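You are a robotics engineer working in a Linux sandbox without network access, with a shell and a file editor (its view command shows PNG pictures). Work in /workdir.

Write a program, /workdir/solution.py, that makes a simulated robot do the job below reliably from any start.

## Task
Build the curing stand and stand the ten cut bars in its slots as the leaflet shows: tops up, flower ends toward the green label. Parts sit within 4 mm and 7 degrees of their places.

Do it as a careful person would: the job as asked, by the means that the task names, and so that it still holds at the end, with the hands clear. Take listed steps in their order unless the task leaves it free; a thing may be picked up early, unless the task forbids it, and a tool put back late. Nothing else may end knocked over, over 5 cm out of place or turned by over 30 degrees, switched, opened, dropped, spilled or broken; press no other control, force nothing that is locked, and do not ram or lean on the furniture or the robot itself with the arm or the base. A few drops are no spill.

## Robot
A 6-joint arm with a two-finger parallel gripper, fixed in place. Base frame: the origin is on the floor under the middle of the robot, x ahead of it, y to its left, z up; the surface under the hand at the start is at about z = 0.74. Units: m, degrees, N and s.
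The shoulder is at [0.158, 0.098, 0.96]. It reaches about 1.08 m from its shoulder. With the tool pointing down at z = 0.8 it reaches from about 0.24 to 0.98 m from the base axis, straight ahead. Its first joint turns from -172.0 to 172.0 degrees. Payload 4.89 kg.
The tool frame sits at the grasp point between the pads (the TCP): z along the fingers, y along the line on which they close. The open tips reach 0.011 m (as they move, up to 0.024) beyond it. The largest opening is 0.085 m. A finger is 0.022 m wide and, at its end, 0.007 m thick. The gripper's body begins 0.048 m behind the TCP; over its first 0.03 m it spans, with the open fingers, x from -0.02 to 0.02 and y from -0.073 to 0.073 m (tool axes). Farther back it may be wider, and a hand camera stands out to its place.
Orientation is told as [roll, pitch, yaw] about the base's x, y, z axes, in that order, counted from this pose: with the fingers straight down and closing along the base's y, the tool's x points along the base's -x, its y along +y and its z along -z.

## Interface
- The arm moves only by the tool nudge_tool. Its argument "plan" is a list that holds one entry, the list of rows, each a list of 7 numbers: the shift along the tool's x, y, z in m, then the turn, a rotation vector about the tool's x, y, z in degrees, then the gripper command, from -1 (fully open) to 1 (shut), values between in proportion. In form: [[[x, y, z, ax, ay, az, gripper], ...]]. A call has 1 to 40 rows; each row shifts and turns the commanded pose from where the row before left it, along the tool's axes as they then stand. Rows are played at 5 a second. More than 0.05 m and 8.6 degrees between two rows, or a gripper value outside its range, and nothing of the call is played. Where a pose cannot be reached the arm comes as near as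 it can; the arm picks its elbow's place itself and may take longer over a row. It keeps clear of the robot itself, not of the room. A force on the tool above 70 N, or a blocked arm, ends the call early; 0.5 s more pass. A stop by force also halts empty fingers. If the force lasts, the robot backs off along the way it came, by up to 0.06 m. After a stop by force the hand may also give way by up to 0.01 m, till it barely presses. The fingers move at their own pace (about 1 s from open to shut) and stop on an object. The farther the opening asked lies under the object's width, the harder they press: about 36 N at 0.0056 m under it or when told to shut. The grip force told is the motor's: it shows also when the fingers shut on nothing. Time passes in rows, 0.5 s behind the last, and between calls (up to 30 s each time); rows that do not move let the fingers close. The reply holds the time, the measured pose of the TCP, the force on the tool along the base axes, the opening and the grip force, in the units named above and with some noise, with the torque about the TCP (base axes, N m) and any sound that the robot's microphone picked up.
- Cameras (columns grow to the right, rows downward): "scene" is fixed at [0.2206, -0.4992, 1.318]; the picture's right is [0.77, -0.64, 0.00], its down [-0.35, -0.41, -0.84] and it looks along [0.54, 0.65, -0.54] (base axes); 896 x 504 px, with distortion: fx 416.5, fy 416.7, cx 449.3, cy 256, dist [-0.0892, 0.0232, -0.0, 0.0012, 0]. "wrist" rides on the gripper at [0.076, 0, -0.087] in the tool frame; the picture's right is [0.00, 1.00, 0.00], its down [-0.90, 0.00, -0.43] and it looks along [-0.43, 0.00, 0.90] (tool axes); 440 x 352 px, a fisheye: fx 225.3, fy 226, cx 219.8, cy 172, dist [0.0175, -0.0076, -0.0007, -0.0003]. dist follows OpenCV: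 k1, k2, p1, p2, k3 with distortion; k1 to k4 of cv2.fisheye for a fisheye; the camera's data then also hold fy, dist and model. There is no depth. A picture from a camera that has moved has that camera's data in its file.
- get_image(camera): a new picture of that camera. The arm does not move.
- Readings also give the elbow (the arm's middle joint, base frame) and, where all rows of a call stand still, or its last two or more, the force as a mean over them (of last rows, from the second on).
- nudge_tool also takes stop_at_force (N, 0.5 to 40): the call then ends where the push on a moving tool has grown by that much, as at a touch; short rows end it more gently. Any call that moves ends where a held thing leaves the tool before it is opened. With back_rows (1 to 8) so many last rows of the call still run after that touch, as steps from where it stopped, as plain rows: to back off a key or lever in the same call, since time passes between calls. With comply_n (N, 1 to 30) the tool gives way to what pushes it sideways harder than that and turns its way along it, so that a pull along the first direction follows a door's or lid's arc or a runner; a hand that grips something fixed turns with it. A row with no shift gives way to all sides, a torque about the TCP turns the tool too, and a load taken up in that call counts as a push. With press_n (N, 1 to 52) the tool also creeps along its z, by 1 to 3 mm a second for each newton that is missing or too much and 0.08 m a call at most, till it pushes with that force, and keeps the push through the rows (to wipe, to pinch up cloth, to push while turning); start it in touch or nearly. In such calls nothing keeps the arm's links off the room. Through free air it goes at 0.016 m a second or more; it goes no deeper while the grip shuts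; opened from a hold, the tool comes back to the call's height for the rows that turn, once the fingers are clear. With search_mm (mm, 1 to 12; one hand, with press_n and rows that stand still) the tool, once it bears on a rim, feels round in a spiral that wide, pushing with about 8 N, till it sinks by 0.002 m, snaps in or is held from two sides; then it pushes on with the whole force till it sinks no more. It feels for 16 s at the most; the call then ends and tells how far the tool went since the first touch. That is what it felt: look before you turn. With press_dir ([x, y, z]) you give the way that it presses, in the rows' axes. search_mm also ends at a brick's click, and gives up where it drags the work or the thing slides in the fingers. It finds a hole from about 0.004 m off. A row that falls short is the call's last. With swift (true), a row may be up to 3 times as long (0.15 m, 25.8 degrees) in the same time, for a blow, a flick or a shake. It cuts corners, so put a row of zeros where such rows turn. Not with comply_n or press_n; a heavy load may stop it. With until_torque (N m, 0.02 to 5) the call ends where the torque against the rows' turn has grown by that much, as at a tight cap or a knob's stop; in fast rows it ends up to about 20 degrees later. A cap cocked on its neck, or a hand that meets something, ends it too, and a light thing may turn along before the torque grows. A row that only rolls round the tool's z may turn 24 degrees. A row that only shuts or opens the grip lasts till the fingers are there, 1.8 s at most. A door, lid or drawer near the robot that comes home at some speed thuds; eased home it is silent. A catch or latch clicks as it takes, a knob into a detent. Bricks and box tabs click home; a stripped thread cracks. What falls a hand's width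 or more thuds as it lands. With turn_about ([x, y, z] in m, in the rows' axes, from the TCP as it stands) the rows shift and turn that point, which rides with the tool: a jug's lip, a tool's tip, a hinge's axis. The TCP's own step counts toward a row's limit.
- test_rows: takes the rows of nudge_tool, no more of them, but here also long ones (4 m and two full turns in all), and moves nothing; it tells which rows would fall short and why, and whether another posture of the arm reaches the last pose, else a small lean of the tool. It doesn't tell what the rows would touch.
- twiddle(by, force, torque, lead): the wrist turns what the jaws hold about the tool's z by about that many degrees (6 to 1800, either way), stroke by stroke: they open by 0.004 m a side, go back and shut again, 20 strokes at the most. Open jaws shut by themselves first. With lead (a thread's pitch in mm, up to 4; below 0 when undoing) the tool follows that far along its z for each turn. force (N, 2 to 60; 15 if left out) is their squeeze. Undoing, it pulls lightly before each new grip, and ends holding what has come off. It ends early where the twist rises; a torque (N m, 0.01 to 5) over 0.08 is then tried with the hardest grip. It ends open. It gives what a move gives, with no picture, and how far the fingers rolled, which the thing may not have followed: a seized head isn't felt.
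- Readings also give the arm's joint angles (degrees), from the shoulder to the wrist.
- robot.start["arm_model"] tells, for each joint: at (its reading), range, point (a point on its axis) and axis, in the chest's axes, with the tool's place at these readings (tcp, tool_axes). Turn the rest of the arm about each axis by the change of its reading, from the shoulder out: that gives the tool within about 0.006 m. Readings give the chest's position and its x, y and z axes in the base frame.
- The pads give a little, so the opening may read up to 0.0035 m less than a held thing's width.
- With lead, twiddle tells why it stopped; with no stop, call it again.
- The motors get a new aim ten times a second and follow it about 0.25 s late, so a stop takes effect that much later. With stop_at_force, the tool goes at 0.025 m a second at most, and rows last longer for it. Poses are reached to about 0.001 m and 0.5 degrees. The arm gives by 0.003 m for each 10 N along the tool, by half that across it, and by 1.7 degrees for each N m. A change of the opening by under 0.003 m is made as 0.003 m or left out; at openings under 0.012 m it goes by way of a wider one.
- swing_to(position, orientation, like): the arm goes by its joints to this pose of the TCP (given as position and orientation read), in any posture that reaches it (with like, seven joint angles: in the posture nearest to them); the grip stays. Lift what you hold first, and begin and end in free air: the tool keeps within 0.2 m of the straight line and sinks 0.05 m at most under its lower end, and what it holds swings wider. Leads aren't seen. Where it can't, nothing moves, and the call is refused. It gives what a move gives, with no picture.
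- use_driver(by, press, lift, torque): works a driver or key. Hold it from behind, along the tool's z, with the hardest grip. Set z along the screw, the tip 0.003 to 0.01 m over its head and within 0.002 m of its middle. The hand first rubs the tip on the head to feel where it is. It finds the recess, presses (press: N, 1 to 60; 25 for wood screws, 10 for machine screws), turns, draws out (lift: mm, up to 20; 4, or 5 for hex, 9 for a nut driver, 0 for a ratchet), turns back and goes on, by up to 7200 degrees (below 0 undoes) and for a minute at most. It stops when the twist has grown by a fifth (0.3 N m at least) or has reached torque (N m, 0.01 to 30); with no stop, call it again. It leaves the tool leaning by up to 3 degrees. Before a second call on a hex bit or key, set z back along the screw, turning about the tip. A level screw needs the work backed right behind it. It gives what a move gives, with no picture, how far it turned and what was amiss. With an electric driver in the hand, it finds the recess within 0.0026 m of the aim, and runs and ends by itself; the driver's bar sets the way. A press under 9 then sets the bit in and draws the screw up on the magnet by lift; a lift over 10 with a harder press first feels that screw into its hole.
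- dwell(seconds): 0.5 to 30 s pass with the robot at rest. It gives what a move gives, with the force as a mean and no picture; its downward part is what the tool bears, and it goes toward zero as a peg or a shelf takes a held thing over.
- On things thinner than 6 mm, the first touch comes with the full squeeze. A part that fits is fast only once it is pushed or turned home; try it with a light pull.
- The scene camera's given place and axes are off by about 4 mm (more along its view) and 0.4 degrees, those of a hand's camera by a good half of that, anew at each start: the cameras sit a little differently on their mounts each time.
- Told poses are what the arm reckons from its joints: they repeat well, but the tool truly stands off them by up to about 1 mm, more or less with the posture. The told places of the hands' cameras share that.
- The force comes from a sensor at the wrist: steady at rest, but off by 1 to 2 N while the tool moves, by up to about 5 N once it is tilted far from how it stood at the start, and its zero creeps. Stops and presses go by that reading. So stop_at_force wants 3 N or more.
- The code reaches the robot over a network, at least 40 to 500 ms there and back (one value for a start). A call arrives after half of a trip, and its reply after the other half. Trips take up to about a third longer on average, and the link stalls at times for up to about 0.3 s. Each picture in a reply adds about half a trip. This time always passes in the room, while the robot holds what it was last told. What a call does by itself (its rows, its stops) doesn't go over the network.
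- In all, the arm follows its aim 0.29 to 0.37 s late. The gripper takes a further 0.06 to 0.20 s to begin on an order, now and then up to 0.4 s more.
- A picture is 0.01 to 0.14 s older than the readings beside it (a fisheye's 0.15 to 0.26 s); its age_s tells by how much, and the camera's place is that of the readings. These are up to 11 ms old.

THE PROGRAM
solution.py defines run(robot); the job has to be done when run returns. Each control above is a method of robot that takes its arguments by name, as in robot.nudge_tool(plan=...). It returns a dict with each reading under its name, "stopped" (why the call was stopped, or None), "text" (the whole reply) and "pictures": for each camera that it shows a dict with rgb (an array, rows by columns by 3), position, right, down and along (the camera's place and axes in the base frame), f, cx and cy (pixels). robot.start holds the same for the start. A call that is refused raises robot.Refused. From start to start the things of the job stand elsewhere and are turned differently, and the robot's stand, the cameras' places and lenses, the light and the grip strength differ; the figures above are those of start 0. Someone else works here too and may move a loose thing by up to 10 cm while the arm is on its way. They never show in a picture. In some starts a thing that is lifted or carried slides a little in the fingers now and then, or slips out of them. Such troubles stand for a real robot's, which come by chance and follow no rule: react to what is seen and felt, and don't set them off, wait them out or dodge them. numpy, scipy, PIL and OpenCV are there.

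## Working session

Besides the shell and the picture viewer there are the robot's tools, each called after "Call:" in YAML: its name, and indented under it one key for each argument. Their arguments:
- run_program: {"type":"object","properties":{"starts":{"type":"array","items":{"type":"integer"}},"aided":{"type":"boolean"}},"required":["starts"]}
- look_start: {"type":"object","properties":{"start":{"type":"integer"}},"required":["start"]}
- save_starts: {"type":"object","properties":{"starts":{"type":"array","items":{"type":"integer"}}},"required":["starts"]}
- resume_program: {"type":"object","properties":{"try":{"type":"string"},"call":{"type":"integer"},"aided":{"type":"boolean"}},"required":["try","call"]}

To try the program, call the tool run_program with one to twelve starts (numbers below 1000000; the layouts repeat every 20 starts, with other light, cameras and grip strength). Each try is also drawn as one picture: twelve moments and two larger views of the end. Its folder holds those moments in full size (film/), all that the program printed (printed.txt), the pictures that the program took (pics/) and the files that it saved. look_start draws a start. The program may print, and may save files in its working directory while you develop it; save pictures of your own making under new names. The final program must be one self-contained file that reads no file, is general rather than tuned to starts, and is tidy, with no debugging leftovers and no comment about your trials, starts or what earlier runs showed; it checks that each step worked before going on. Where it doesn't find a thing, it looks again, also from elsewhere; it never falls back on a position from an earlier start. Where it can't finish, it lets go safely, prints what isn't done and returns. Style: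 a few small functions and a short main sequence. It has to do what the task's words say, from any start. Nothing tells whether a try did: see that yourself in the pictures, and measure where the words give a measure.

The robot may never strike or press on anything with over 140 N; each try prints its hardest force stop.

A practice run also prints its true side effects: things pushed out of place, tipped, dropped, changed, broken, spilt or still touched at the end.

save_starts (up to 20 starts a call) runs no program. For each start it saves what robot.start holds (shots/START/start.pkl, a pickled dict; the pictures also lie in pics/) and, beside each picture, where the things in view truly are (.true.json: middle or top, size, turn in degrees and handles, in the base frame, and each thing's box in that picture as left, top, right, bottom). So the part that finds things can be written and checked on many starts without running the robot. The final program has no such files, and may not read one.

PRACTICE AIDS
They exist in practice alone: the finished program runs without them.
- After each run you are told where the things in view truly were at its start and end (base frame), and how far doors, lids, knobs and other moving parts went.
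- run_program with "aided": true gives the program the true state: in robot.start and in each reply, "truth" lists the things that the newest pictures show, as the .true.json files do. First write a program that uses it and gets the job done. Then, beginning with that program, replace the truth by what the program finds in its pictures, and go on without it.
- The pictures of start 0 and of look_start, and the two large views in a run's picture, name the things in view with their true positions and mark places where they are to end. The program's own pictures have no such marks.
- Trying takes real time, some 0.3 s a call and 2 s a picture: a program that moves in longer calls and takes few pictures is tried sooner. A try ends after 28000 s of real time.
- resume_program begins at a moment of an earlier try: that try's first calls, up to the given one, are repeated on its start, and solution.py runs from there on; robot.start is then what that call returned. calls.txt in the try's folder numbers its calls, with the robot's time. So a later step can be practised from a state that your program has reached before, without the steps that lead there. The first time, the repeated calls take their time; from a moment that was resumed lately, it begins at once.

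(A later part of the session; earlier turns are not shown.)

```bash
cd /workdir && ls && wc -l src/* && cat src/a_base.py src/b_models.py
```

```text
W.npy
acc.py
aided1.py
boardtest.py
build.py
cal.pkl
cal_proto.py
chaos.py
chaos2.py
core.py
data.py
dbg.py
droptest.py
ed.py
final_v1.py
fl.py
kin.py
leaf.json
leaftest.py
lean.py
lib.py
mklab.py
mkresume.py
odd.sh
pics
plantest.py
pv.py
py
replay.py
runs
rv.py
seat.py
shots
sm.py
solution.py
src
src_bak5
start0
t1.py
tail.py
train.py
trk.py
v
  174 src/a_base.py
  168 src/b_models.py
  323 src/c_vision.py
   28 src/collect1.py
  121 src/d_plan.py
  477 src/e_main.py
 1291 total
"""Build the curing stand and stand the ten soap bars in it.

The wrist camera fits shape and colour models of the parts; a planner picks
grasps and routes that clear them; every step is checked by sight and feel.
Poses are 4 x 4 matrices in the base frame, in metres and degrees.
"""
import collections
import contextlib
import functools
import itertools

import cv2
import numpy as np
from scipy.optimize import least_squares
from scipy.spatial.transform import Rotation
from scipy.special import softmax

TABLE = 0.74
WIDEST, NEARLY_SHUT = 0.085, 0.002
SHOULDER = np.array([0.06, 0.0, 0.96])
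UPPER_ARM, FOREARM, WRIST_SIDE, WRIST_LINK, HAND_LENGTH = 0.425, 0.392, 0.134, 0.1, 0.242
X, Y, Z = np.eye(3)
RANDOM = np.random.default_rng(0)


class Trouble(Exception):
    """A step did not go as expected."""


# ---------------------------------------------------------------- geometry

def frame(position=(0, 0, 0), axes=np.eye(3)):
    position, axes = np.asarray(position), np.asarray(axes)
    pose = np.zeros(np.broadcast_shapes(position.shape[:-1], axes.shape[:-2]) + (4, 4))
    pose[..., :3, :3], pose[..., :3, 3], pose[..., 3, 3] = axes, position, 1
    return pose


def mesh(*values):
    """All combinations of the values, as rows."""
    return np.stack(np.meshgrid(*values, indexing="ij"), -1).reshape(-1, len(values))


def turn(order, *degrees):
    """All combinations of turns about the named fixed axes."""
    return frame(axes=Rotation.from_euler(order, mesh(*degrees), degrees=True).as_matrix()).squeeze()


def twist(step):
    """The pose for a shift and a rotation vector in radians."""
    axes = Rotation.from_rotvec(step[..., 3:].reshape(-1, 3)).as_matrix()
    return frame(step[..., :3], axes.reshape(step.shape[:-1] + (3, 3)))


def raised(pose, height):
    return frame((0, 0, height)) @ pose


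def carry(pose, points):
    return points @ pose[..., :3, :3].swapaxes(-1, -2) + pose[..., None, :3, 3]


def unit(vectors):
    return vectors / np.linalg.norm(vectors, axis=-1, keepdims=True)


def apart(a, b):
    """Distance and angle between poses."""
    cosine = ((a[..., :3, :3] * b[..., :3, :3]).sum((-1, -2)) - 1) / 2
    return np.linalg.norm(a[..., :3, 3] - b[..., :3, 3], axis=-1), np.degrees(np.arccos(np.clip(cosine, -1, 1)))


inverse = np.linalg.inv
DOWN = turn("y", 180)


# ---------------------------------------------------------------- the arm

def wrist_axes(position, along):
    """The axes of the first two wrist joints for a tool position and direction."""
    x, y, _ = np.moveaxis(position - HAND_LENGTH * along - SHOULDER, -1, 0)
    swing = np.arctan2(y, x) - np.arcsin(np.minimum(WRIST_SIDE / np.hypot(x, y), 1))
    side = np.stack([-np.sin(swing), np.cos(swing), 0 * swing], -1)
    return side, unit(np.cross(along, side))


def last_joint(pose):
    out = wrist_axes(pose[..., :3, 3], pose[..., :3, 2])[1]
    return np.arctan2((out * pose[..., :3, 1]).sum(-1), -(out * pose[..., :3, 0]).sum(-1))


def posture(poses, spare=0.0):
    """Whether the arm reaches each pose with some length to spare, and points along its wrist and forearm."""
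    position, along = poses[..., :3, 3], poses[..., :3, 2]
    side, out = wrist_axes(position, along)
    wrist = position - HAND_LENGTH * along
    bend = wrist - WRIST_LINK * out
    end = bend - WRIST_SIDE * side
    ahead, span = np.cross(side, Z), np.linalg.norm(end - SHOULDER, axis=-1)
    opposite = np.arccos(np.clip((UPPER_ARM ** 2 + span ** 2 - FOREARM ** 2) / (2 * UPPER_ARM * span), -1, 1))
    rise = np.arctan2(end[..., 2] - SHOULDER[2], ((end - SHOULDER) * ahead).sum(-1)) + opposite
    forearm = unit(end - SHOULDER - UPPER_ARM * (np.cos(rise)[..., None] * ahead + np.sin(rise)[..., None] * Z))
    reached = (0.22 < span) & (span < UPPER_ARM + FOREARM - 0.004 - spare) & (position[..., 0] > 0.3)
    reached &= (along[..., 2] < -0.2) & (np.abs((along * side).sum(-1)) < 0.87)
    reached &= np.abs(last_joint(poses)) < np.radians(171 - 500 * spare)
    return reached, np.stack([wrist, bend, (bend + end) / 2, end, end - 0.08 * forearm, end - 0.16 * forearm], -2)


def between(a, b, step):
    """Poses on the straight way from a to b, with the last joint inside its range."""
    for count in itertools.count(int(apart(a, b)[0] / step) + 2):
        position = np.linspace(a[:3, 3], b[:3, 3], count)
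        along = unit(np.linspace(a[:3, 2], b[:3, 2], count))
        roll = np.linspace(last_joint(a), last_joint(b), count)[:, None]
        out = wrist_axes(position, along)[1]
        x = -out * np.cos(roll) - np.cross(along, out) * np.sin(roll)
        way = frame(position, np.stack([x, np.cross(along, x), along], -1))
        if apart(way[:-1], way[1:])[1].max() < 8.4:
            return way[1:]


class Arm:
    """The robot's arm, with the pose that it was told (aim) and the pose that it reads (pose)."""

    def __init__(self, robot):
        self.robot, self.opening = robot, WIDEST
        self.note(robot.start)
        self.aim = self.pose

    def note(self, reply):
        self.pose = frame(reply["position"]) @ turn("xyz", *reply["orientation"]) @ DOWN
        self.width = reply["grip_width"]

    def play(self, rows, **options):
        grip = 1 - 2 * self.opening / WIDEST
        try:
            reply = self.robot.nudge_tool(plan=[[[*map(float, row), grip] for row in rows]], **options)
        except self.robot.Refused as refusal:
            raise Trouble(f"the move was refused: {refusal}") from refusal
        self.note(reply)
        return reply["stopped"]

    def holding(self):
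        return self.opening == 0 and self.width > 0.006

    def grip(self, opening):
        if opening != self.opening:
            self.opening = float(opening)
            self.play(np.zeros((1, 6)))

    def move(self, *goals, step=0.035, touch=None):
        """Go through the goals. With touch, stop at that force and tell whether it was felt."""
        way = [self.aim]
        for goal in goals:
            if len(goals) == 1 or not np.allclose(goal, way[-1], atol=1e-4):
                way += [*between(way[-1], goal, step)] + [goal] * (not touch)
        way = np.array(way + way[-1:] * (not touch))
        steps = inverse(way[:-1]) @ way[1:]
        rows = np.c_[steps[:, :3, 3], Rotation.from_matrix(steps[:, :3, :3]).as_rotvec(degrees=True)]
        for first in range(0, len(rows), 40):
            stopped = self.play(rows[first:first + 40], **({"stop_at_force": touch} if touch else {}))
            if stopped:
                break
        distance, angle = apart(self.pose, way[-1])
        self.aim = between(self.pose, way[-1], 1)[0] if distance < 0.0012 and angle < 0.6 else self.pose
        if stopped and "as was asked" in stopped:
            self.aim = frame(self.pose[:3, 3], way[-1, :3, :3])
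            return True
        if stopped or distance > 0.01:
            self.aim = self.pose
            raise Trouble(stopped or "the arm fell short of its goal")
        if self.opening == 0 and not self.holding():
            raise Trouble("the hand is empty")
        return False


# ---------------------------------------------------------------- shapes

MAT, WOOD, CREAM, GREEN, DARK, RED, WHITE = range(7)
HOLES = np.array([(x, y, 0) for x in (0.042, -0.042) for y in (-0.128, 0.128)])
SLOTS = 0.045 * np.arange(-2, 3)[:, None] * Y
BASE_PLATE, DECK_PLATE, RAIL, BOARD_PLATE, POST_SHAFT = 0.018, 0.012, 0.014, 0.009, 0.1
DECK_HEIGHT = BASE_PLATE + POST_SHAFT
LEVEL, FREE = np.array([1, 1, 0, 0, 0, 1]), np.ones(6)


def box(x, y, z):
    """Lower and upper corner; a single number is a half width."""
    return np.array([v if np.ndim(v) else (-v, v) for v in (x, y, z)]).T


def shell(boxes, pitch):
    """Points on the faces of boxes."""
    points = []
    for low, high in boxes:
        grid = mesh(*[np.linspace(a, b, int(np.ceil((b - a) / pitch)) + 1) for a, b in zip(low, high)])
        points.append(grid[((grid == low) | (grid == high)).any(1)])
    return np.concatenate(points)


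def patch(corner, u, v, colour, pitch):
    """Skin samples of a parallelogram, as rows of position, normal times area, and colour."""
    cells = mesh(*[(np.arange(n) + 0.5) / n for n in np.ceil(np.linalg.norm([u, v], axis=1) / pitch - 0.01)])
    return np.c_[corner + cells @ [u, v], np.tile([*np.cross(u, v) / len(cells), colour], (len(cells), 1))]


def moved_skin(poses, skin):
    points, normals, colours = np.hsplit(skin, [3, 6])
    return np.concatenate([np.c_[carry(pose, points), normals @ pose[:3, :3].T, colours] for pose in poses])


def band(x, y, z, width, colour):
    """A level strip all round a rectangle of these half sizes."""
    half = np.r_[patch((x, -y, z), width * X, (2 * y + width) * Y, colour, 0.005),
                 patch((-x - width, y, z), (2 * x + width) * X, width * Y, colour, 0.005)]
    return moved_skin(turn("z", [0, 180]), half)


def slab_skin(x, y, z, border):
    return np.r_[band(x - border, y - border, z, border, WOOD), band(x + 0.002, y + 0.002, z / 2, 0.022, MAT)]


def bar_skin(pitch=0.003):
    """The flower end points to -x and the ragged green top to +z."""
    along, *borders = np.array([[-39, -26, -13, -6, 2, 16, 39], [0] * 7, [31, 29, 28, 25, 21.5, 18, 10.5],
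                                [36, 40, 42.5, 44, 45.5, 48, 51], [65, 66, 68, 74, 72, 66, 63]]) / 1000

    def layers(x):
        z = [np.interp(x, along, border) - 0.038 for border in borders]
        return list(zip(z, z[1:], (DARK, CREAM, GREEN)))

    skin = [patch((-0.039, -0.0125, -0.038), 0.025 * Y, 0.078 * X, DARK, pitch)]
    for x in np.arange(-0.039, 0.038, pitch):
        near, far = layers(x)[2][1], layers(x + pitch)[2][1]
        skin.append(patch((x, -0.0125, near), (pitch, 0, far - near), 0.025 * Y, GREEN, pitch))
        for low, high, colour in layers(x + pitch / 2):
            skin.append(patch((x, -0.0125, low), pitch * X, (high - low) * Z, colour, pitch))
            skin.append(patch((x, 0.0125, low), (high - low) * Z, pitch * X, colour, pitch))
    for end in (-1, 1):
        for low, high, colour in layers(0.039 * end):
            skin.append(patch((0.039 * end, -0.0125 * end, low), 0.025 * end * Y, (high - low) * Z, colour, pitch))
    return np.concatenate(skin)


def post_skin(sides=24):
    outline = [(0, -0.064), (0.003, -0.064), (0.0047, -0.061), (0.0047, -0.05), (0.008, -0.05)]
    outline += [(r, -z) for r, z in outline[::-1]]
    strip = []
    for (r, z), (next_r, next_z) in zip(outline, outline[1:]):
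        width = np.pi * (r + next_r) / sides
        strip.append(patch((r, -width / 2, z), width * Y, (next_r - r, 0, next_z - z), RED, 0.0025))
    return moved_skin(turn("z", np.arange(sides) * 360 / sides), np.concatenate(strip))


def leaflet_skin():
    sheet = frame((0.095, 0, 0.133)) @ turn("y", -54.5)
    beside = patch((-0.16, -0.255, 0), 0.15 * X, 0.04 * Y, MAT, 0.005)
    return np.r_[moved_skin(sheet @ turn("y", [0, 180]), band(0.133, 0.18, 0, 0.03, WHITE)),
                 patch((-0.035, -0.25, 0), 0.03 * X, 0.5 * Y, MAT, 0.005),
                 moved_skin([sheet, frame(0.47 * Y) @ sheet], beside)]


def plate_edges(top):
    """Points where a plate's wood ends, each with the way to the darker side."""
    edges = [(*hole + top * Z + 0.005 * way, *-way) for hole in HOLES for way in turn("z", range(0, 360, 30))[:, :3, 0]]
    for side in (-1, 1):
        edges += [(x, 0.14 * side, top, 0, side, 0) for x in np.linspace(-0.05, 0.05, 16)]
        edges += [(0.055 * side, y, top, side, 0, 0) for y in np.linspace(-0.136, 0.136, 45)]
        edges += [(x, y - 0.0225 + 0.0075 * side, top + RAIL, 0, side, 0) for x in (-0.02, 0.02) for y in SLOTS[1:, 1]]
    return np.array(edges)


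def tip_reach(opening):
    """How far the finger tips stand beyond the TCP."""
    return np.sqrt(0.057 ** 2 - (opening / 2 - 0.006) ** 2) - 0.033


def hand_boxes(opening):
    """The boxes of both fingers, and those of the body with its camera."""
    y, tip = opening / 2, tip_reach(opening)
    finger = np.array([box(0.011, (y, y + 0.007), (tip - 0.038, tip)),
                       box(0.007, (y + 0.007, y + 0.013), (tip - 0.038, tip - 0.006)),
                       box(0.014, (y, y + 0.018), (tip - 0.056, tip - 0.038)),
                       box(0.011, (y + 0.018, y + 0.034), (tip - 0.056, tip - 0.042)),
                       box(0.018, (y / 2 + 0.003, y / 2 + 0.052), (tip - 0.078, tip - 0.056))])
    body = [box(0.02, 0.02, (-0.06, -0.046)), box(0.021, y / 3 + 0.061, (-0.08, -0.056)),
            box(0.038, 0.045, (-0.11, -0.08)), box(0.036, 0.036, (-0.2, -0.11)),
            box((0.038, 0.097), 0.022, (-0.115, -0.075)), box((-0.058, -0.038), 0.022, (-0.115, -0.08))]
    return np.r_[finger, np.sort(finger * (1, -1, 1), axis=1)], np.array(body)


def plate_boxes(top):
    """The slab, the two long rails and the dividers between the slots."""
    height = (top, top + RAIL)
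    return ([box(0.055, 0.14, (0, top))] + [box(x, 0.113, height) for x in ((-0.049, -0.042), (0.042, 0.049))]
            + [box(0.042, np.clip((y - 0.0075, y + 0.0075), -0.113, 0.113), height) for y in 0.045 * np.arange(-2.5, 3)])


def slot_leans():
    """A bar's poses, from its seat, when it leans over sideways in its slot."""
    angles = np.arange(-40, 41, 5)
    sine, cosine = np.sin(np.radians(angles)), np.cos(np.radians(angles))
    aside = 0.034 * sine + 0.0125 * (cosine - 1) * np.sign(angles)
    return frame(np.c_[0 * sine, -aside, 0.038 * (cosine - 1) + 0.0125 * np.abs(sine)]) @ turn("x", angles)


def leaflet_boxes():
    """Steps that wrap the leaning sheet, finest at its foot."""
    heights = np.r_[0, 0.005, 0.013, np.arange(1, 11) * 0.027]
    return [box((0.001 + 0.71 * low, 0.2), 0.21, (low, high)) for low, high in zip(heights, heights[1:])]


class Kind:
    """Shape and looks of a thing; rests are the ways it may lie after a fall."""

    def __init__(self, name, boxes, skin, colour, rests=None, edges=None):
        self.name, self.boxes, self.colour, self.rests, self.edges = name, np.array(boxes), colour, rests, edges
        self.skin = RANDOM.permutation(skin).astype(np.float32)
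        self.shell, self.trunk, self.corners = shell(self.boxes, 0.01), shell(boxes[:1], 0.01), shell(self.boxes, 9)
        self.freedom = FREE if colour in (RED, GREEN) else LEVEL
        self.radius = np.linalg.norm(self.shell, axis=1).max()


class Thing:
    """A thing on the table, its pose (None while unknown), how often it was set aside, and whether it got away."""

    def __init__(self, kind, pose=None):
        self.kind, self.pose, self.waits, self.fallen = kind, pose, 0, False


BASE = Kind("base", plate_boxes(BASE_PLATE), slab_skin(0.055, 0.14, BASE_PLATE, 0.02), WOOD,
            edges=plate_edges(BASE_PLATE))
DECK = Kind("deck", plate_boxes(DECK_PLATE), slab_skin(0.055, 0.14, DECK_PLATE, 0.02), WOOD,
            edges=plate_edges(DECK_PLATE), rests=turn("y", [0, 0, 25, 55]))
BOARD = Kind("board", [box(0.11, 0.13, (0, BOARD_PLATE)), box((0.06, 0.09), 0.065, (0, 0.025))],
             slab_skin(0.11, 0.13, BOARD_PLATE, 0.025), WOOD)
LEAFLET = Kind("leaflet", leaflet_boxes(), leaflet_skin(), WHITE)
WALL = Kind("wall", [box((0, 1.5), 0.3, (0, 0.9))], np.zeros((0, 7)), WHITE)
POST = Kind("post", [box(0.0075, 0.0075, 0.05), box(0.0045, 0.0045, 0.064)], post_skin(), RED,
            rests=turn("y", [0, 90, 90]))
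BAR = Kind("bar", [box(0.039, 0.0125, (-0.038, 0.028)), box((-0.016, 0.012), 0.0125, (0.028, 0.036))],
           bar_skin(), GREEN, rests=np.r_[turn("y", [0, 90, -90, -90, 180]), turn("x", [90, -90])])
```

```bash
cd /workdir && cat src/c_vision.py
```

```text
# ---------------------------------------------------------------- seeing

# One row for each colour: softmax weights on all pair products of 1 and the colour features.
COLOUR_WEIGHTS = np.array([
@@W@@], np.float32)
# The least chance of each colour where the glare is over its limit.
BLOWN_OUT, GLARE_LIMIT = np.float32([[0.5, 0.45, 0.7, 0.5, 0, 0, 0.9], [0.9, 0.9, 0.9, 0.3, 1, 1, 0.9]])


def colour_features(rgb):
    """Redness, yellowness, brightness and glare of each pixel."""
    smooth = cv2.GaussianBlur(rgb.astype(np.float32), (0, 0), 0.7)
    r, g, b = np.moveaxis(np.log(smooth + 6), -1, 0)
    glare = np.clip((smooth - 243) / 11, 0, 1).mean(-1)
    return np.stack([r - g, g - b, g - np.percentile(g[:200], 75), glare], -1)


def mat_tint(images):
    """The colour cast, read off the table's mat, which is the least red thing in view."""
    pixels = np.concatenate([colour_features(rgb)[:200].reshape(-1, 4) for rgb in images])
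    pixels = pixels[(pixels[:, 2] > -0.8) & (pixels[:, 3] == 0)]
    return np.median(pixels[pixels[:, 0] < np.percentile(pixels[:, 0], 10) + 0.025], axis=0) * np.float32([1, 1, 0, 0])


def colour_maps(rgb, tint):
    """For each colour a map that runs from -1 (surely not) to 1 (surely so)."""
    features = np.dstack([np.ones(rgb.shape[:2], np.float32), colour_features(rgb) - tint])
    first, second = np.triu_indices(5)
    chances = softmax(features[..., first] * features[..., second] @ COLOUR_WEIGHTS.T, axis=-1)
    chances = np.maximum(chances, BLOWN_OUT * (features[..., 4:] > GLARE_LIMIT))
    return np.array([cv2.GaussianBlur(2 * chance - 1, (0, 0), 0.8) for chance in np.moveaxis(chances, -1, 0)])


class Lens:
    """The wrist camera's fisheye, its colour cast and its error of mounting."""

    def __init__(self, picture):
        self.focal, self.centre = np.float32([picture["f"], picture["fy"]]), np.float32([picture["cx"], picture["cy"]])
        self.bend = np.float32([*picture["dist"][::-1], 1])
        self.height, self.width = picture["rgb"].shape[:2]
        self.mount, self.tint = np.eye(4), None
        flat = (mesh(range(0, self.height, 2), range(0, self.width, 2))[:, ::-1] + 0.5 - self.centre) / self.focal
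        angle = radius = np.linalg.norm(flat, axis=1, keepdims=True)
        for _ in range(6):
            angle = radius / np.polyval(self.bend, angle ** 2)
        self.rays = np.float32(np.c_[flat / radius * np.sin(angle), np.cos(angle)])
        inside = (radius < 1.04).reshape(self.height // 2, -1)
        self.inside = np.pad(inside[2:-2, 2:-2], 2).ravel()

    def project(self, points):
        radius = np.sqrt(points[..., :1] ** 2 + points[..., 1:2] ** 2) + 1e-9
        angle = np.arctan2(radius, points[..., 2:])
        return points[..., :2] * (angle * np.polyval(self.bend, angle ** 2) / radius) * self.focal + self.centre

    def trace(self, pose, boxes):
        """The distance along each ray to boxes that have this pose in the camera's frame."""
        depth = np.full(len(self.rays), 9, np.float32)
        eye, axes = inverse(pose)[:3, 3], np.float32(pose[:3, :3])
        for corners in np.float32(boxes - eye):
            middle = corners.mean(0)
            slack = middle @ middle - ((corners[1] - middle) ** 2).sum()
            near = np.flatnonzero(self.rays @ (axes @ middle) > (np.sqrt(slack) if slack > 0 else -9))
            low, high = corners[..., None] / (axes.T @ self.rays[near].T + 1e-9)
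            enter, leave = np.minimum(low, high).max(0), np.maximum(low, high).min(0)
            depth[near] = np.minimum(depth[near], np.where((0 < enter) & (enter < leave), enter, 9))
        return depth


class View:
    """One picture, with what is known to stand in front of the thing looked for."""

    def __init__(self, lens, picture, hand, opening):
        self.lens, self.rgb = lens, picture["rgb"]
        self.told = frame(picture["position"], np.array([picture[axis] for axis in ("right", "down", "along")]).T)
        fingers, body = hand_boxes(opening)
        self.hand = lens.inside * lens.trace(inverse(self.camera) @ hand, np.r_[fingers, body[:3]] + box(*[0.001] * 3))
        self.traces = {}

    @property
    def camera(self):
        return self.told @ self.lens.mount

    def maps(self):
        return np.concatenate(colour_maps(self.rgb, self.lens.tint))

    def focus(self, kind, others):
        """Hide what the others cover, and count little what shows another thing of the same kind."""
        self.depth, self.worth = self.hand, np.ones_like(self.hand)
        for other in others:
            key = other.pose.tobytes() + self.lens.mount.tobytes()
            if key not in self.traces:
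                self.traces[key] = self.lens.trace(inverse(self.camera) @ other.pose, other.kind.boxes)
            self.depth = np.minimum(self.depth, self.traces[key])
            if other.kind is kind:
                self.worth[self.traces[key] < 9] = 0.25

    def locate(self, points):
        """Pixels, their worth (0 where hidden) and the distances of points in the camera's frame."""
        pixels = np.clip(self.lens.project(points), 0, np.float32([self.lens.width - 1, self.lens.height - 1]))
        cell = (pixels / 2 + 0.25).astype(np.int32)
        cell = cell[..., 1] * (self.lens.width // 2) + cell[..., 0]
        distance = np.sqrt(np.einsum("...i,...i", points, points))
        return pixels, self.worth[cell] * (distance < self.depth[cell] + 0.002), distance

    def compare(self, poses, skin):
        """Pixel counts for a skin at each pose: agreeing less disagreeing, in sight, and in all."""
        poses = np.float32(inverse(self.camera) @ poses)
        pixels, worth, distance = self.locate(carry(poses, skin[:, :3]))
        eyes = -np.einsum("kij,ki->kj", poses[:, :3, :3], poses[:, :3, 3])
        facing = np.maximum(eyes @ skin[:, 3:6].T - (skin[:, :3] * skin[:, 3:6]).sum(1), 0)
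        pixels[..., 1] += skin[:, 6] * self.lens.height
        area = facing * self.lens.focal.prod() / (distance * distance * distance)
        match = cv2.remap(self.maps, np.float32(pixels), None, cv2.INTER_LINEAR)
        return (match * worth * area).sum(1), (worth * area).sum(1), area.sum(1) + 1e-6

    def vote(self, points, colour):
        """How surely each point shows the colour: 0 where it is hidden."""
        pixels, worth, _ = self.locate(np.float32(carry(inverse(self.camera), points)))
        u, v = np.moveaxis(np.rint(pixels).astype(int), -1, 0)
        return np.clip(self.maps[v + colour * self.lens.height, u], -np.ceil(worth), worth)

    def edges(self, plate, reach):
        """A plate's edges within reach pixels: their model points, pixels and normals, and how many should show."""
        pose, model = inverse(self.camera) @ plate.pose, plate.kind.edges
        points = carry(pose, model[:, :3])
        pixels, worth, distance = self.locate(points)
        onward = carry(pose, model[:, :3] + 1e-4 * np.cross(Z, model[:, 3:]))
        normals = unit(self.lens.project(onward) - self.lens.project(points))[:, ::-1] * (-1, 1)
        offsets = np.arange(-reach - 1, reach + 1.01, 0.1)
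        lines = np.float32(pixels[:, None] + offsets[:, None] * normals[:, None])
        light = cv2.remap(cv2.GaussianBlur(np.float32(self.rgb[..., 0]), (0, 0), 0.7), lines, None, cv2.INTER_CUBIC)
        drop = light[:, :-20] - light[:, 20:]
        best = drop.argmax(1)
        sight = unit(inverse(pose)[:3, 3] - model[:, :3])
        rays = model[:, None, :3] + np.linspace(0.002, 0.028, 14)[:, None] * sight[:, None]
        shown = (worth > 0) & (sight[:, 2] > 0.5) & (box_distance(rays, plate.kind.boxes).min(1) > 0.0008)
        found = shown & (drop.max(1) > 0.06 * light.max(1)) & (best > 0) & (best < drop.shape[1] - 1)
        return model[found, :3], lines[found, best[found] + 10], normals[found], shown.sum()


def box_distance(points, boxes):
    gaps = [np.abs(points - corners.mean(0)) - (corners[1] - corners[0]) / 2 for corners in boxes]
    return np.min([np.linalg.norm(np.maximum(gap, 0), axis=-1) + np.minimum(gap.max(-1), 0) for gap in gaps], axis=0)


def focus(views, kind, others):
    for view in views:
        view.focus(kind, others)


def evidence(kind, poses, views, samples=None):
    return np.stack([view.compare(poses, kind.skin[:samples]) for view in views], axis=1)


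def judge(kind, pose, views):
    """Agreement from -1 to 1, how many whole views' worth is in sight, and how many views vouch for the pose."""
    net, shown, whole = evidence(kind, pose[None], views)[..., 0]
    return net.sum() / max(shown.sum(), 1), (shown / whole).sum(), (net > 0.12 * whole).sum()


def climb(score, poses, spread, rounds, tries):
    """Improve each pose by random steps that shrink to a sixth of the spread."""
    for size in np.geomspace(1, 1 / 6, rounds):
        steps = RANDOM.normal(size=(len(poses), tries // 2, 6)) * spread * size
        steps = np.concatenate([steps, -steps], axis=1)
        values = score((poses[:, None] @ twist(steps)).reshape(-1, 4, 4)).reshape(len(poses), -1)
        poses = poses @ twist(np.take_along_axis(steps, np.argsort(-values)[:, :tries // 5, None], 1).mean(1))
    return poses


def spread_of(kind, distance, freedom):
    return distance * freedom * np.r_[1, 1, 3 if kind is POST else 1, [1.5 / kind.radius] * 3]


def overlap(kind, poses, others):
    """A penalty for each pose at which a thing would sink into the table or the others."""
    return -50 * np.minimum(clearance(carry(poses, kind.trunk), -0.001, others), 0) if others else 0


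def fit(kind, pose, views, freedom=FREE, stiffness=0.0, step=0.002, others=()):
    """Refine a pose by colours, keeping it out of the others; stiffness holds it back where the views say little."""
    pixels = evidence(kind, pose[None], views)[2].sum()

    def score(poses):
        distance, angle = apart(poses, pose)
        doubt = stiffness * np.hypot(distance / 0.001, angle / 2) + overlap(kind, poses, others)
        return evidence(kind, poses, views)[0].sum(0) - pixels * doubt

    return climb(score, pose[None], spread_of(kind, step, freedom), 16, 30)[0]


def fit_row(seats, views, others):
    """The bars seen in a row of slots. They are fitted together, as they may lean on each other."""
    row = {}
    for slot in [*range(len(seats))] * 4:
        row.pop(slot, None)
        poses, neighbours = seats[slot] @ slot_leans(), list(row.values())
        focus(views, BAR, others + neighbours)
        net, _, whole = evidence(BAR, poses, views).sum(1)
        scores = net / whole.mean() - overlap(BAR, poses, neighbours) / 2
        if scores.max() > 0.05:
            row[slot] = Thing(BAR, poses[scores.argmax()])
    return list(row.values())


def support(things, views, others):
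    """How many more pixels speak for these things than against them."""
    total = 0
    for thing in things:
        focus(views, None, [other for other in others + things if other is not thing])
        total += evidence(thing.kind, thing.pose[None], views)[0].sum()
    return total


def texture(rgb):
    """Fine detail, free of shading and of contrast."""
    light = np.log(np.float32(rgb).mean(-1) + 8)
    detail = cv2.GaussianBlur(light, (0, 0), 0.8) - cv2.GaussianBlur(light, (0, 0), 2)
    return detail / np.sqrt(cv2.GaussianBlur(detail ** 2, (0, 0), 3) + 0.001)


def track(kind, pose, before, after, freedom):
    """Follow a held thing from one view to a later one, in the camera's frame; a mere pixel's drift is ignored."""
    lens = before.lens
    depth = lens.trace(pose, kind.boxes - box(0.002, 0.002, 0))
    points = carry(inverse(pose), RANDOM.permutation((lens.rays * depth[:, None])[depth < before.hand])[:900])
    if len(points) < 30:
        return pose

    def pixels(poses):
        return np.float32(lens.project(carry(poses, points)))

    pattern = unit(cv2.remap(texture(before.rgb), pixels(pose[None]), None, cv2.INTER_LINEAR))[0]
    image = texture(after.rgb)

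    def score(poses):
        distance, angle = apart(poses, pose)
        doubt = 0.02 * np.hypot(distance / 0.001, angle) ** 0.5 + 0.004 * angle
        return unit(cv2.remap(image, pixels(poses), None, cv2.INTER_LINEAR)) @ pattern - doubt

    steps = RANDOM.uniform(-1, 1, (12000, 6)) * RANDOM.random((12000, 1)) ** 0.3
    poses = pose @ twist(steps * np.repeat([0.045, 0.3], 3) * freedom)
    poses = climb(score, np.r_[[pose], poses[np.argsort(-score(poses))[:8]]], spread_of(kind, 0.001, freedom), 20, 20)
    best = poses[score(poses).argmax()]
    return best if np.linalg.norm((pixels(best) - pixels(pose)).mean(0)) > 2 else pose


def guesses(kind, views, spot, reach, freedom, count=6000):
    """Random poses that put the kind's telling colour where the views agree on seeing it."""
    points = RANDOM.uniform((-reach, -reach, 0), (reach, reach, 0.23), (120000, 3)) + (*spot[:2], TABLE)
    votes = np.array([view.vote(points, kind.colour) for view in views])
    weights = np.maximum(np.minimum(votes, 2 * votes).sum(0) - 0.9, 0).astype(float) ** 2
    weights *= (points[:, 0] > 0.33) & (np.hypot(points[:, 0], points[:, 1]) < {LEAFLET: 2, POST: 1.16}.get(kind, 1.03))
    if not weights.any():
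        return np.zeros((0, 4, 4))
    seeds = RANDOM.choice(points, count, p=weights / weights.sum())
    if freedom is LEVEL:
        poses = turn("z", RANDOM.uniform(-50, 50, count))
    else:
        tilts = RANDOM.normal(size=(count, 6)) * (0, 0, 0, 1, 1, 0) * RANDOM.choice([0, 0, 0.5], (count, 1))
        poses = turn("z", RANDOM.uniform(-180, 180, count)) @ twist(tilts) @ RANDOM.choice(kind.rests, count)
    marks = RANDOM.choice(kind.skin[kind.skin[:, 6] == kind.colour, :3], (count, 1))
    poses[:, :3, 3] = seeds - carry(poses, marks)[:, 0]
    if freedom is LEVEL:
        poses[:, 2, 3] = TABLE + (kind is DECK) * RANDOM.choice([0, 0, DECK_HEIGHT], count)
    return poses


def search(kind, views, others, spot, reach, freedom):
    """The pose near a spot that the views support best and that no other thing takes up."""
    core = kind.boxes[0].mean(0) + mesh(*[(-0.25, 0, 0.25)] * 3) * np.ptp(kind.boxes[0], axis=0)
    poses = guesses(kind, views, spot, reach, freedom)
    for keep, samples, step in ((60, 120, 0.12), (8, 400, 0.06), (1, None, 0.03)):
        poses = poses[clearance(carry(poses, core), 0, others) > 0]
        poses = poses[clearance(carry(poses, kind.shell[::1 + len(poses) // 400]), 0, others) < 0.008 + 0.1 * step]
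        if not len(poses):
            return None

        def score(poses):
            net, _, whole = evidence(kind, poses, views, samples)
            return (net / whole).sum(0)

        best = poses[np.argsort(-score(poses))[:keep]]
        poses = climb(score, best, spread_of(kind, step * kind.radius, freedom), 8, 16)
    return poses[0]


def align(plates, views, freedom=LEVEL, calibrate=False):
    """Fit plates, and the camera's mount if asked, to edges. Gives the share of edges that then match."""
    lens, starts = views[0].lens, [plate.pose for plate in plates]
    mount, scale = lens.mount, np.array([FREE * calibrate] + [freedom] * len(plates)) * np.repeat([0.001, 0.005], 3)

    def misfit(values, edges):
        changes = twist(values.reshape(-1, 6) * scale)
        lens.mount = mount @ changes[0]
        for plate, start, change in zip(plates, starts, changes[1:]):
            plate.pose = start @ change
        errors = [(lens.project(carry(inverse(view.camera) @ plate.pose, points)) - pixels) * normals
                  for view, plate, points, pixels, normals, _ in edges]
        return np.r_[np.concatenate(errors).sum(1), 0.2 * values]

    values = np.zeros(scale.size)
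    for reach in (7, 4, 2):
        edges = [(view, plate, *view.edges(plate, reach)) for view in views for plate in plates]
        values = least_squares(misfit, values, loss="cauchy", f_scale=reach / 5, args=(edges,), max_nfev=30).x
        matched = (np.abs(misfit(values, edges)[:-values.size]) < 1).sum()
    shown = sum(edge[-1] for edge in edges)
    return (matched + 0.35 * max(30 - shown, 0)) / max(shown, 30)


def clearance(points, radii, things):
    """The least gap between spheres and the table or the things, for each set of spheres."""
    gaps = points[..., 2] - TABLE
    (x, y, z), margin = np.moveaxis(points, -1, 0).copy(), np.max(radii) + 0.02
    for thing in things:
        corners = carry(thing.pose, thing.kind.corners)
        low, high = corners.min(0) - margin, corners.max(0) + margin
        near = (low[0] < x) & (x < high[0]) & (low[1] < y) & (y < high[1]) & (z < high[2])
        gaps[near] = np.minimum(gaps[near], box_distance(carry(inverse(thing.pose), points[near]), thing.kind.boxes))
    return (gaps - radii).min(-1)
```

```bash
cd /workdir && cat src/d_plan.py
```

```text
# ---------------------------------------------------------------- planning

HOVER, POISE = 0.06, 0.04
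LIFTS = (0, 0.015, 0.035, 0.06, 0.09, 0.125, 0.165, 0.21, 0.26)
Grip = collections.namedtuple("Grip", "width opening grasps costs")
Plan = collections.namedtuple("Plan", "cost grip start grasp goal")


@functools.cache
def hand_spheres(opening):
    fingers, body = hand_boxes(opening)
    fingers, body = shell(fingers, 0.012), shell(body, 0.022)
    return np.r_[fingers, body], np.r_[np.full(len(fingers), 0.001), np.full(len(body), 0.005)]


def cargo(kind, grasp, hand):
    """A held part's points in the tool's frame, also as they would be after sliding down a little."""
    points = carry(inverse(grasp), kind.shell)
    return np.r_[points, points - (0.006 if kind is DECK else 0.018) * hand[2, :3]]


def room(poses, opening, things, load=None, spare=0.0):
    """The gap that hand, arm and load keep to everything at each pose; negative where it is out of reach."""
    points, radii = hand_spheres(opening)
    if load is not None:
        points, radii = np.r_[points, load], np.r_[radii, np.full(len(load), 0.004)]
    reached, links = posture(poses, spare)
    gaps = np.where(reached, clearance(links, 0.066, things), -1)
    todo = np.flatnonzero(gaps > 0)
    for part in np.array_split(todo, len(todo) // 200 + 1):
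        gaps[part] = clearance(carry(poses[part], points), radii, things)
    return gaps


def route(start, goal, opening, things, load=None):
    """The lowest clear way between two poses, as waypoints, or None. An empty hand may leave at a slant."""
    def exits(pose, slant):
        poses = frame(np.outer(LIFTS, unit(Z + slant * np.cross(pose[:3, 1], Z)))) @ pose
        gaps = room(poses, opening, things, load)
        return poses[(gaps > 0.006) & (np.minimum.accumulate(gaps) > min(gaps[0], 0) - 0.003)]

    ends = exits(goal, 0)
    for slant in (0, -0.5, 0.5, -2, 2) if load is None else (0,):
        arches = itertools.product(exits(start, slant), ends, (0, 0.05, 0.12))
        for a, b, arch in sorted(arches, key=lambda way: way[0][2, 3] + way[1][2, 3] + 3 * way[2])[:120]:
            way = between(a, b, 0.012)
            top = frame((-arch / 2, 0, arch)) @ way[len(way) // 2]
            if arch:
                way = np.r_[between(a, top, 0.012), between(top, b, 0.012)]
            if all(room(part, opening, things, load).min() > 0.006 for part in (way[::5], way)):
                return [a, top, b, goal] if arch else [a, b, goal]
    return None


def make_grip(kind, width, opening, bites, turns):
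    """Tool poses, in a thing's frame, that have the pads on one of the bites and the hand clear of the thing."""
    grasps = (frame(bites)[:, None] @ turns @ frame((0, 0, 0.012 - tip_reach(width)))).reshape(-1, 4, 4)
    costs = 10 * np.repeat(np.linalg.norm(bites, axis=1), len(turns))
    clear = box_distance(carry(grasps, hand_spheres(opening)[0]), kind.boxes).min(1) > 0.0025
    return Grip(width, opening, grasps[clear], costs[clear])


@functools.cache
def grips(kind):
    """The ways to hold a kind of part, and the turns that leave it looking the same."""
    def all_round(step):
        return turn("zy", [0, 180], range(0, 360, step))

    if kind is DECK:
        return [make_grip(kind, 0.062, 0.078, [(0, 0, 0.024)], turn("y", [180, 172]))], turn("z", [0, 180])
    if kind is POST:
        bites = [mesh(0, 0, (0.024, 0.042))]
        bites += [mesh((-depth, depth), 0, (0, 0.02, 0.036, 0.05)) for depth in (0.007, 0.01, 0.0135)]
        return ([make_grip(kind, 0.016, opening, some, turn("y", range(90, 271, 15)))
                 for some in bites for opening in (0.032, 0.022)], turn("xz", [0, 180], range(0, 360, 15)))
    faces = [(x, 0, z) for x in (-0.021, 0.021) for z in (0.013, -0.005, -0.022)] + [(0, 0, 0.02), (0, 0, -0.022)]
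    depths = (-0.009, -0.004, 0.004, 0.009)
    ends = mesh(0, depths, (0.012, -0.005, -0.022))
    crest, shoulders = mesh(-0.003, depths, -0.001), mesh((-0.029, 0.029), depths, -0.005)
    return ([make_grip(kind, 0.025, opening, faces, all_round(5)) for opening in (0.04, 0.032)]
            + [make_grip(kind, 0.078, WIDEST, ends, turn("z", 90) @ all_round(10)),
               make_grip(kind, 0.074, WIDEST, crest, turn("x", 90) @ all_round(10)),
               make_grip(kind, 0.067, WIDEST, shoulders, turn("x", 90) @ all_round(10))], np.eye(4)[None])


def release_opening(grip):
    return min(grip.width + 0.008, grip.opening)


def backed(poses, distance):
    """Tool poses moved upward, but not along the line on which the fingers close."""
    closing = poses[..., :3, 1]
    return frame(distance * unit(1.001 * Z - closing * closing[..., 2:])) @ poses


def strain(poses, width, opening, things, lifts):
    """How awkward it is to come down to each pose and work the fingers there; infinite where it can't be done."""
    flat = poses.reshape(-1, 4, 4)
    gaps = np.full(len(flat), 0.005)
    for lift, fingers in [(0, opening), (0, width)] + [(lift, opening) for lift in lifts]:
        clear = gaps > 0
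        gaps[clear] = np.minimum(gaps[clear], room(backed(flat[clear], lift), fingers, things, spare=0.008))
    cost = 1 + flat[:, 2, 2] + np.abs(flat[:, 2, 1]) + (last_joint(flat) / 3) ** 2 + 300 * (0.005 - gaps)
    return np.where(gaps > 0, cost, np.inf).reshape(poses.shape[:-2])


def plans(thing, goals, things, variety):
    """Ways to take a thing and set it down at one of the goals in a single grasp; easy ones first, or varied."""
    all_grips, twins = grips(thing.kind)
    starts, ends = thing.pose @ twins, (goals[:, None] @ twins).reshape(-1, 4, 4)
    for grip in sorted(all_grips, key=lambda _: RANDOM.random()) if variety > 0.5 else all_grips:
        taking = strain(starts @ grip.grasps[:, None], grip.width, grip.opening, things, (HOVER / 2, HOVER))
        taking += grip.costs[:, None] + variety * RANDOM.random(taking.shape)
        usable = np.flatnonzero(np.isfinite(taking.min(1)))
        usable = usable[::1 + len(usable) * len(ends) // 6000]
        setting = strain(ends @ grip.grasps[usable, None], grip.width, release_opening(grip), things, (POISE,))
        found = [Plan(take.min() + put.min(), grip, starts[take.argmin()], grasp, ends[put.argmin()])
                 for grasp, take, put in zip(grip.grasps[usable], taking[usable], setting) if np.isfinite(put.min())]
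        yield from sorted(found, key=lambda plan: plan.cost)[:12:2]
```

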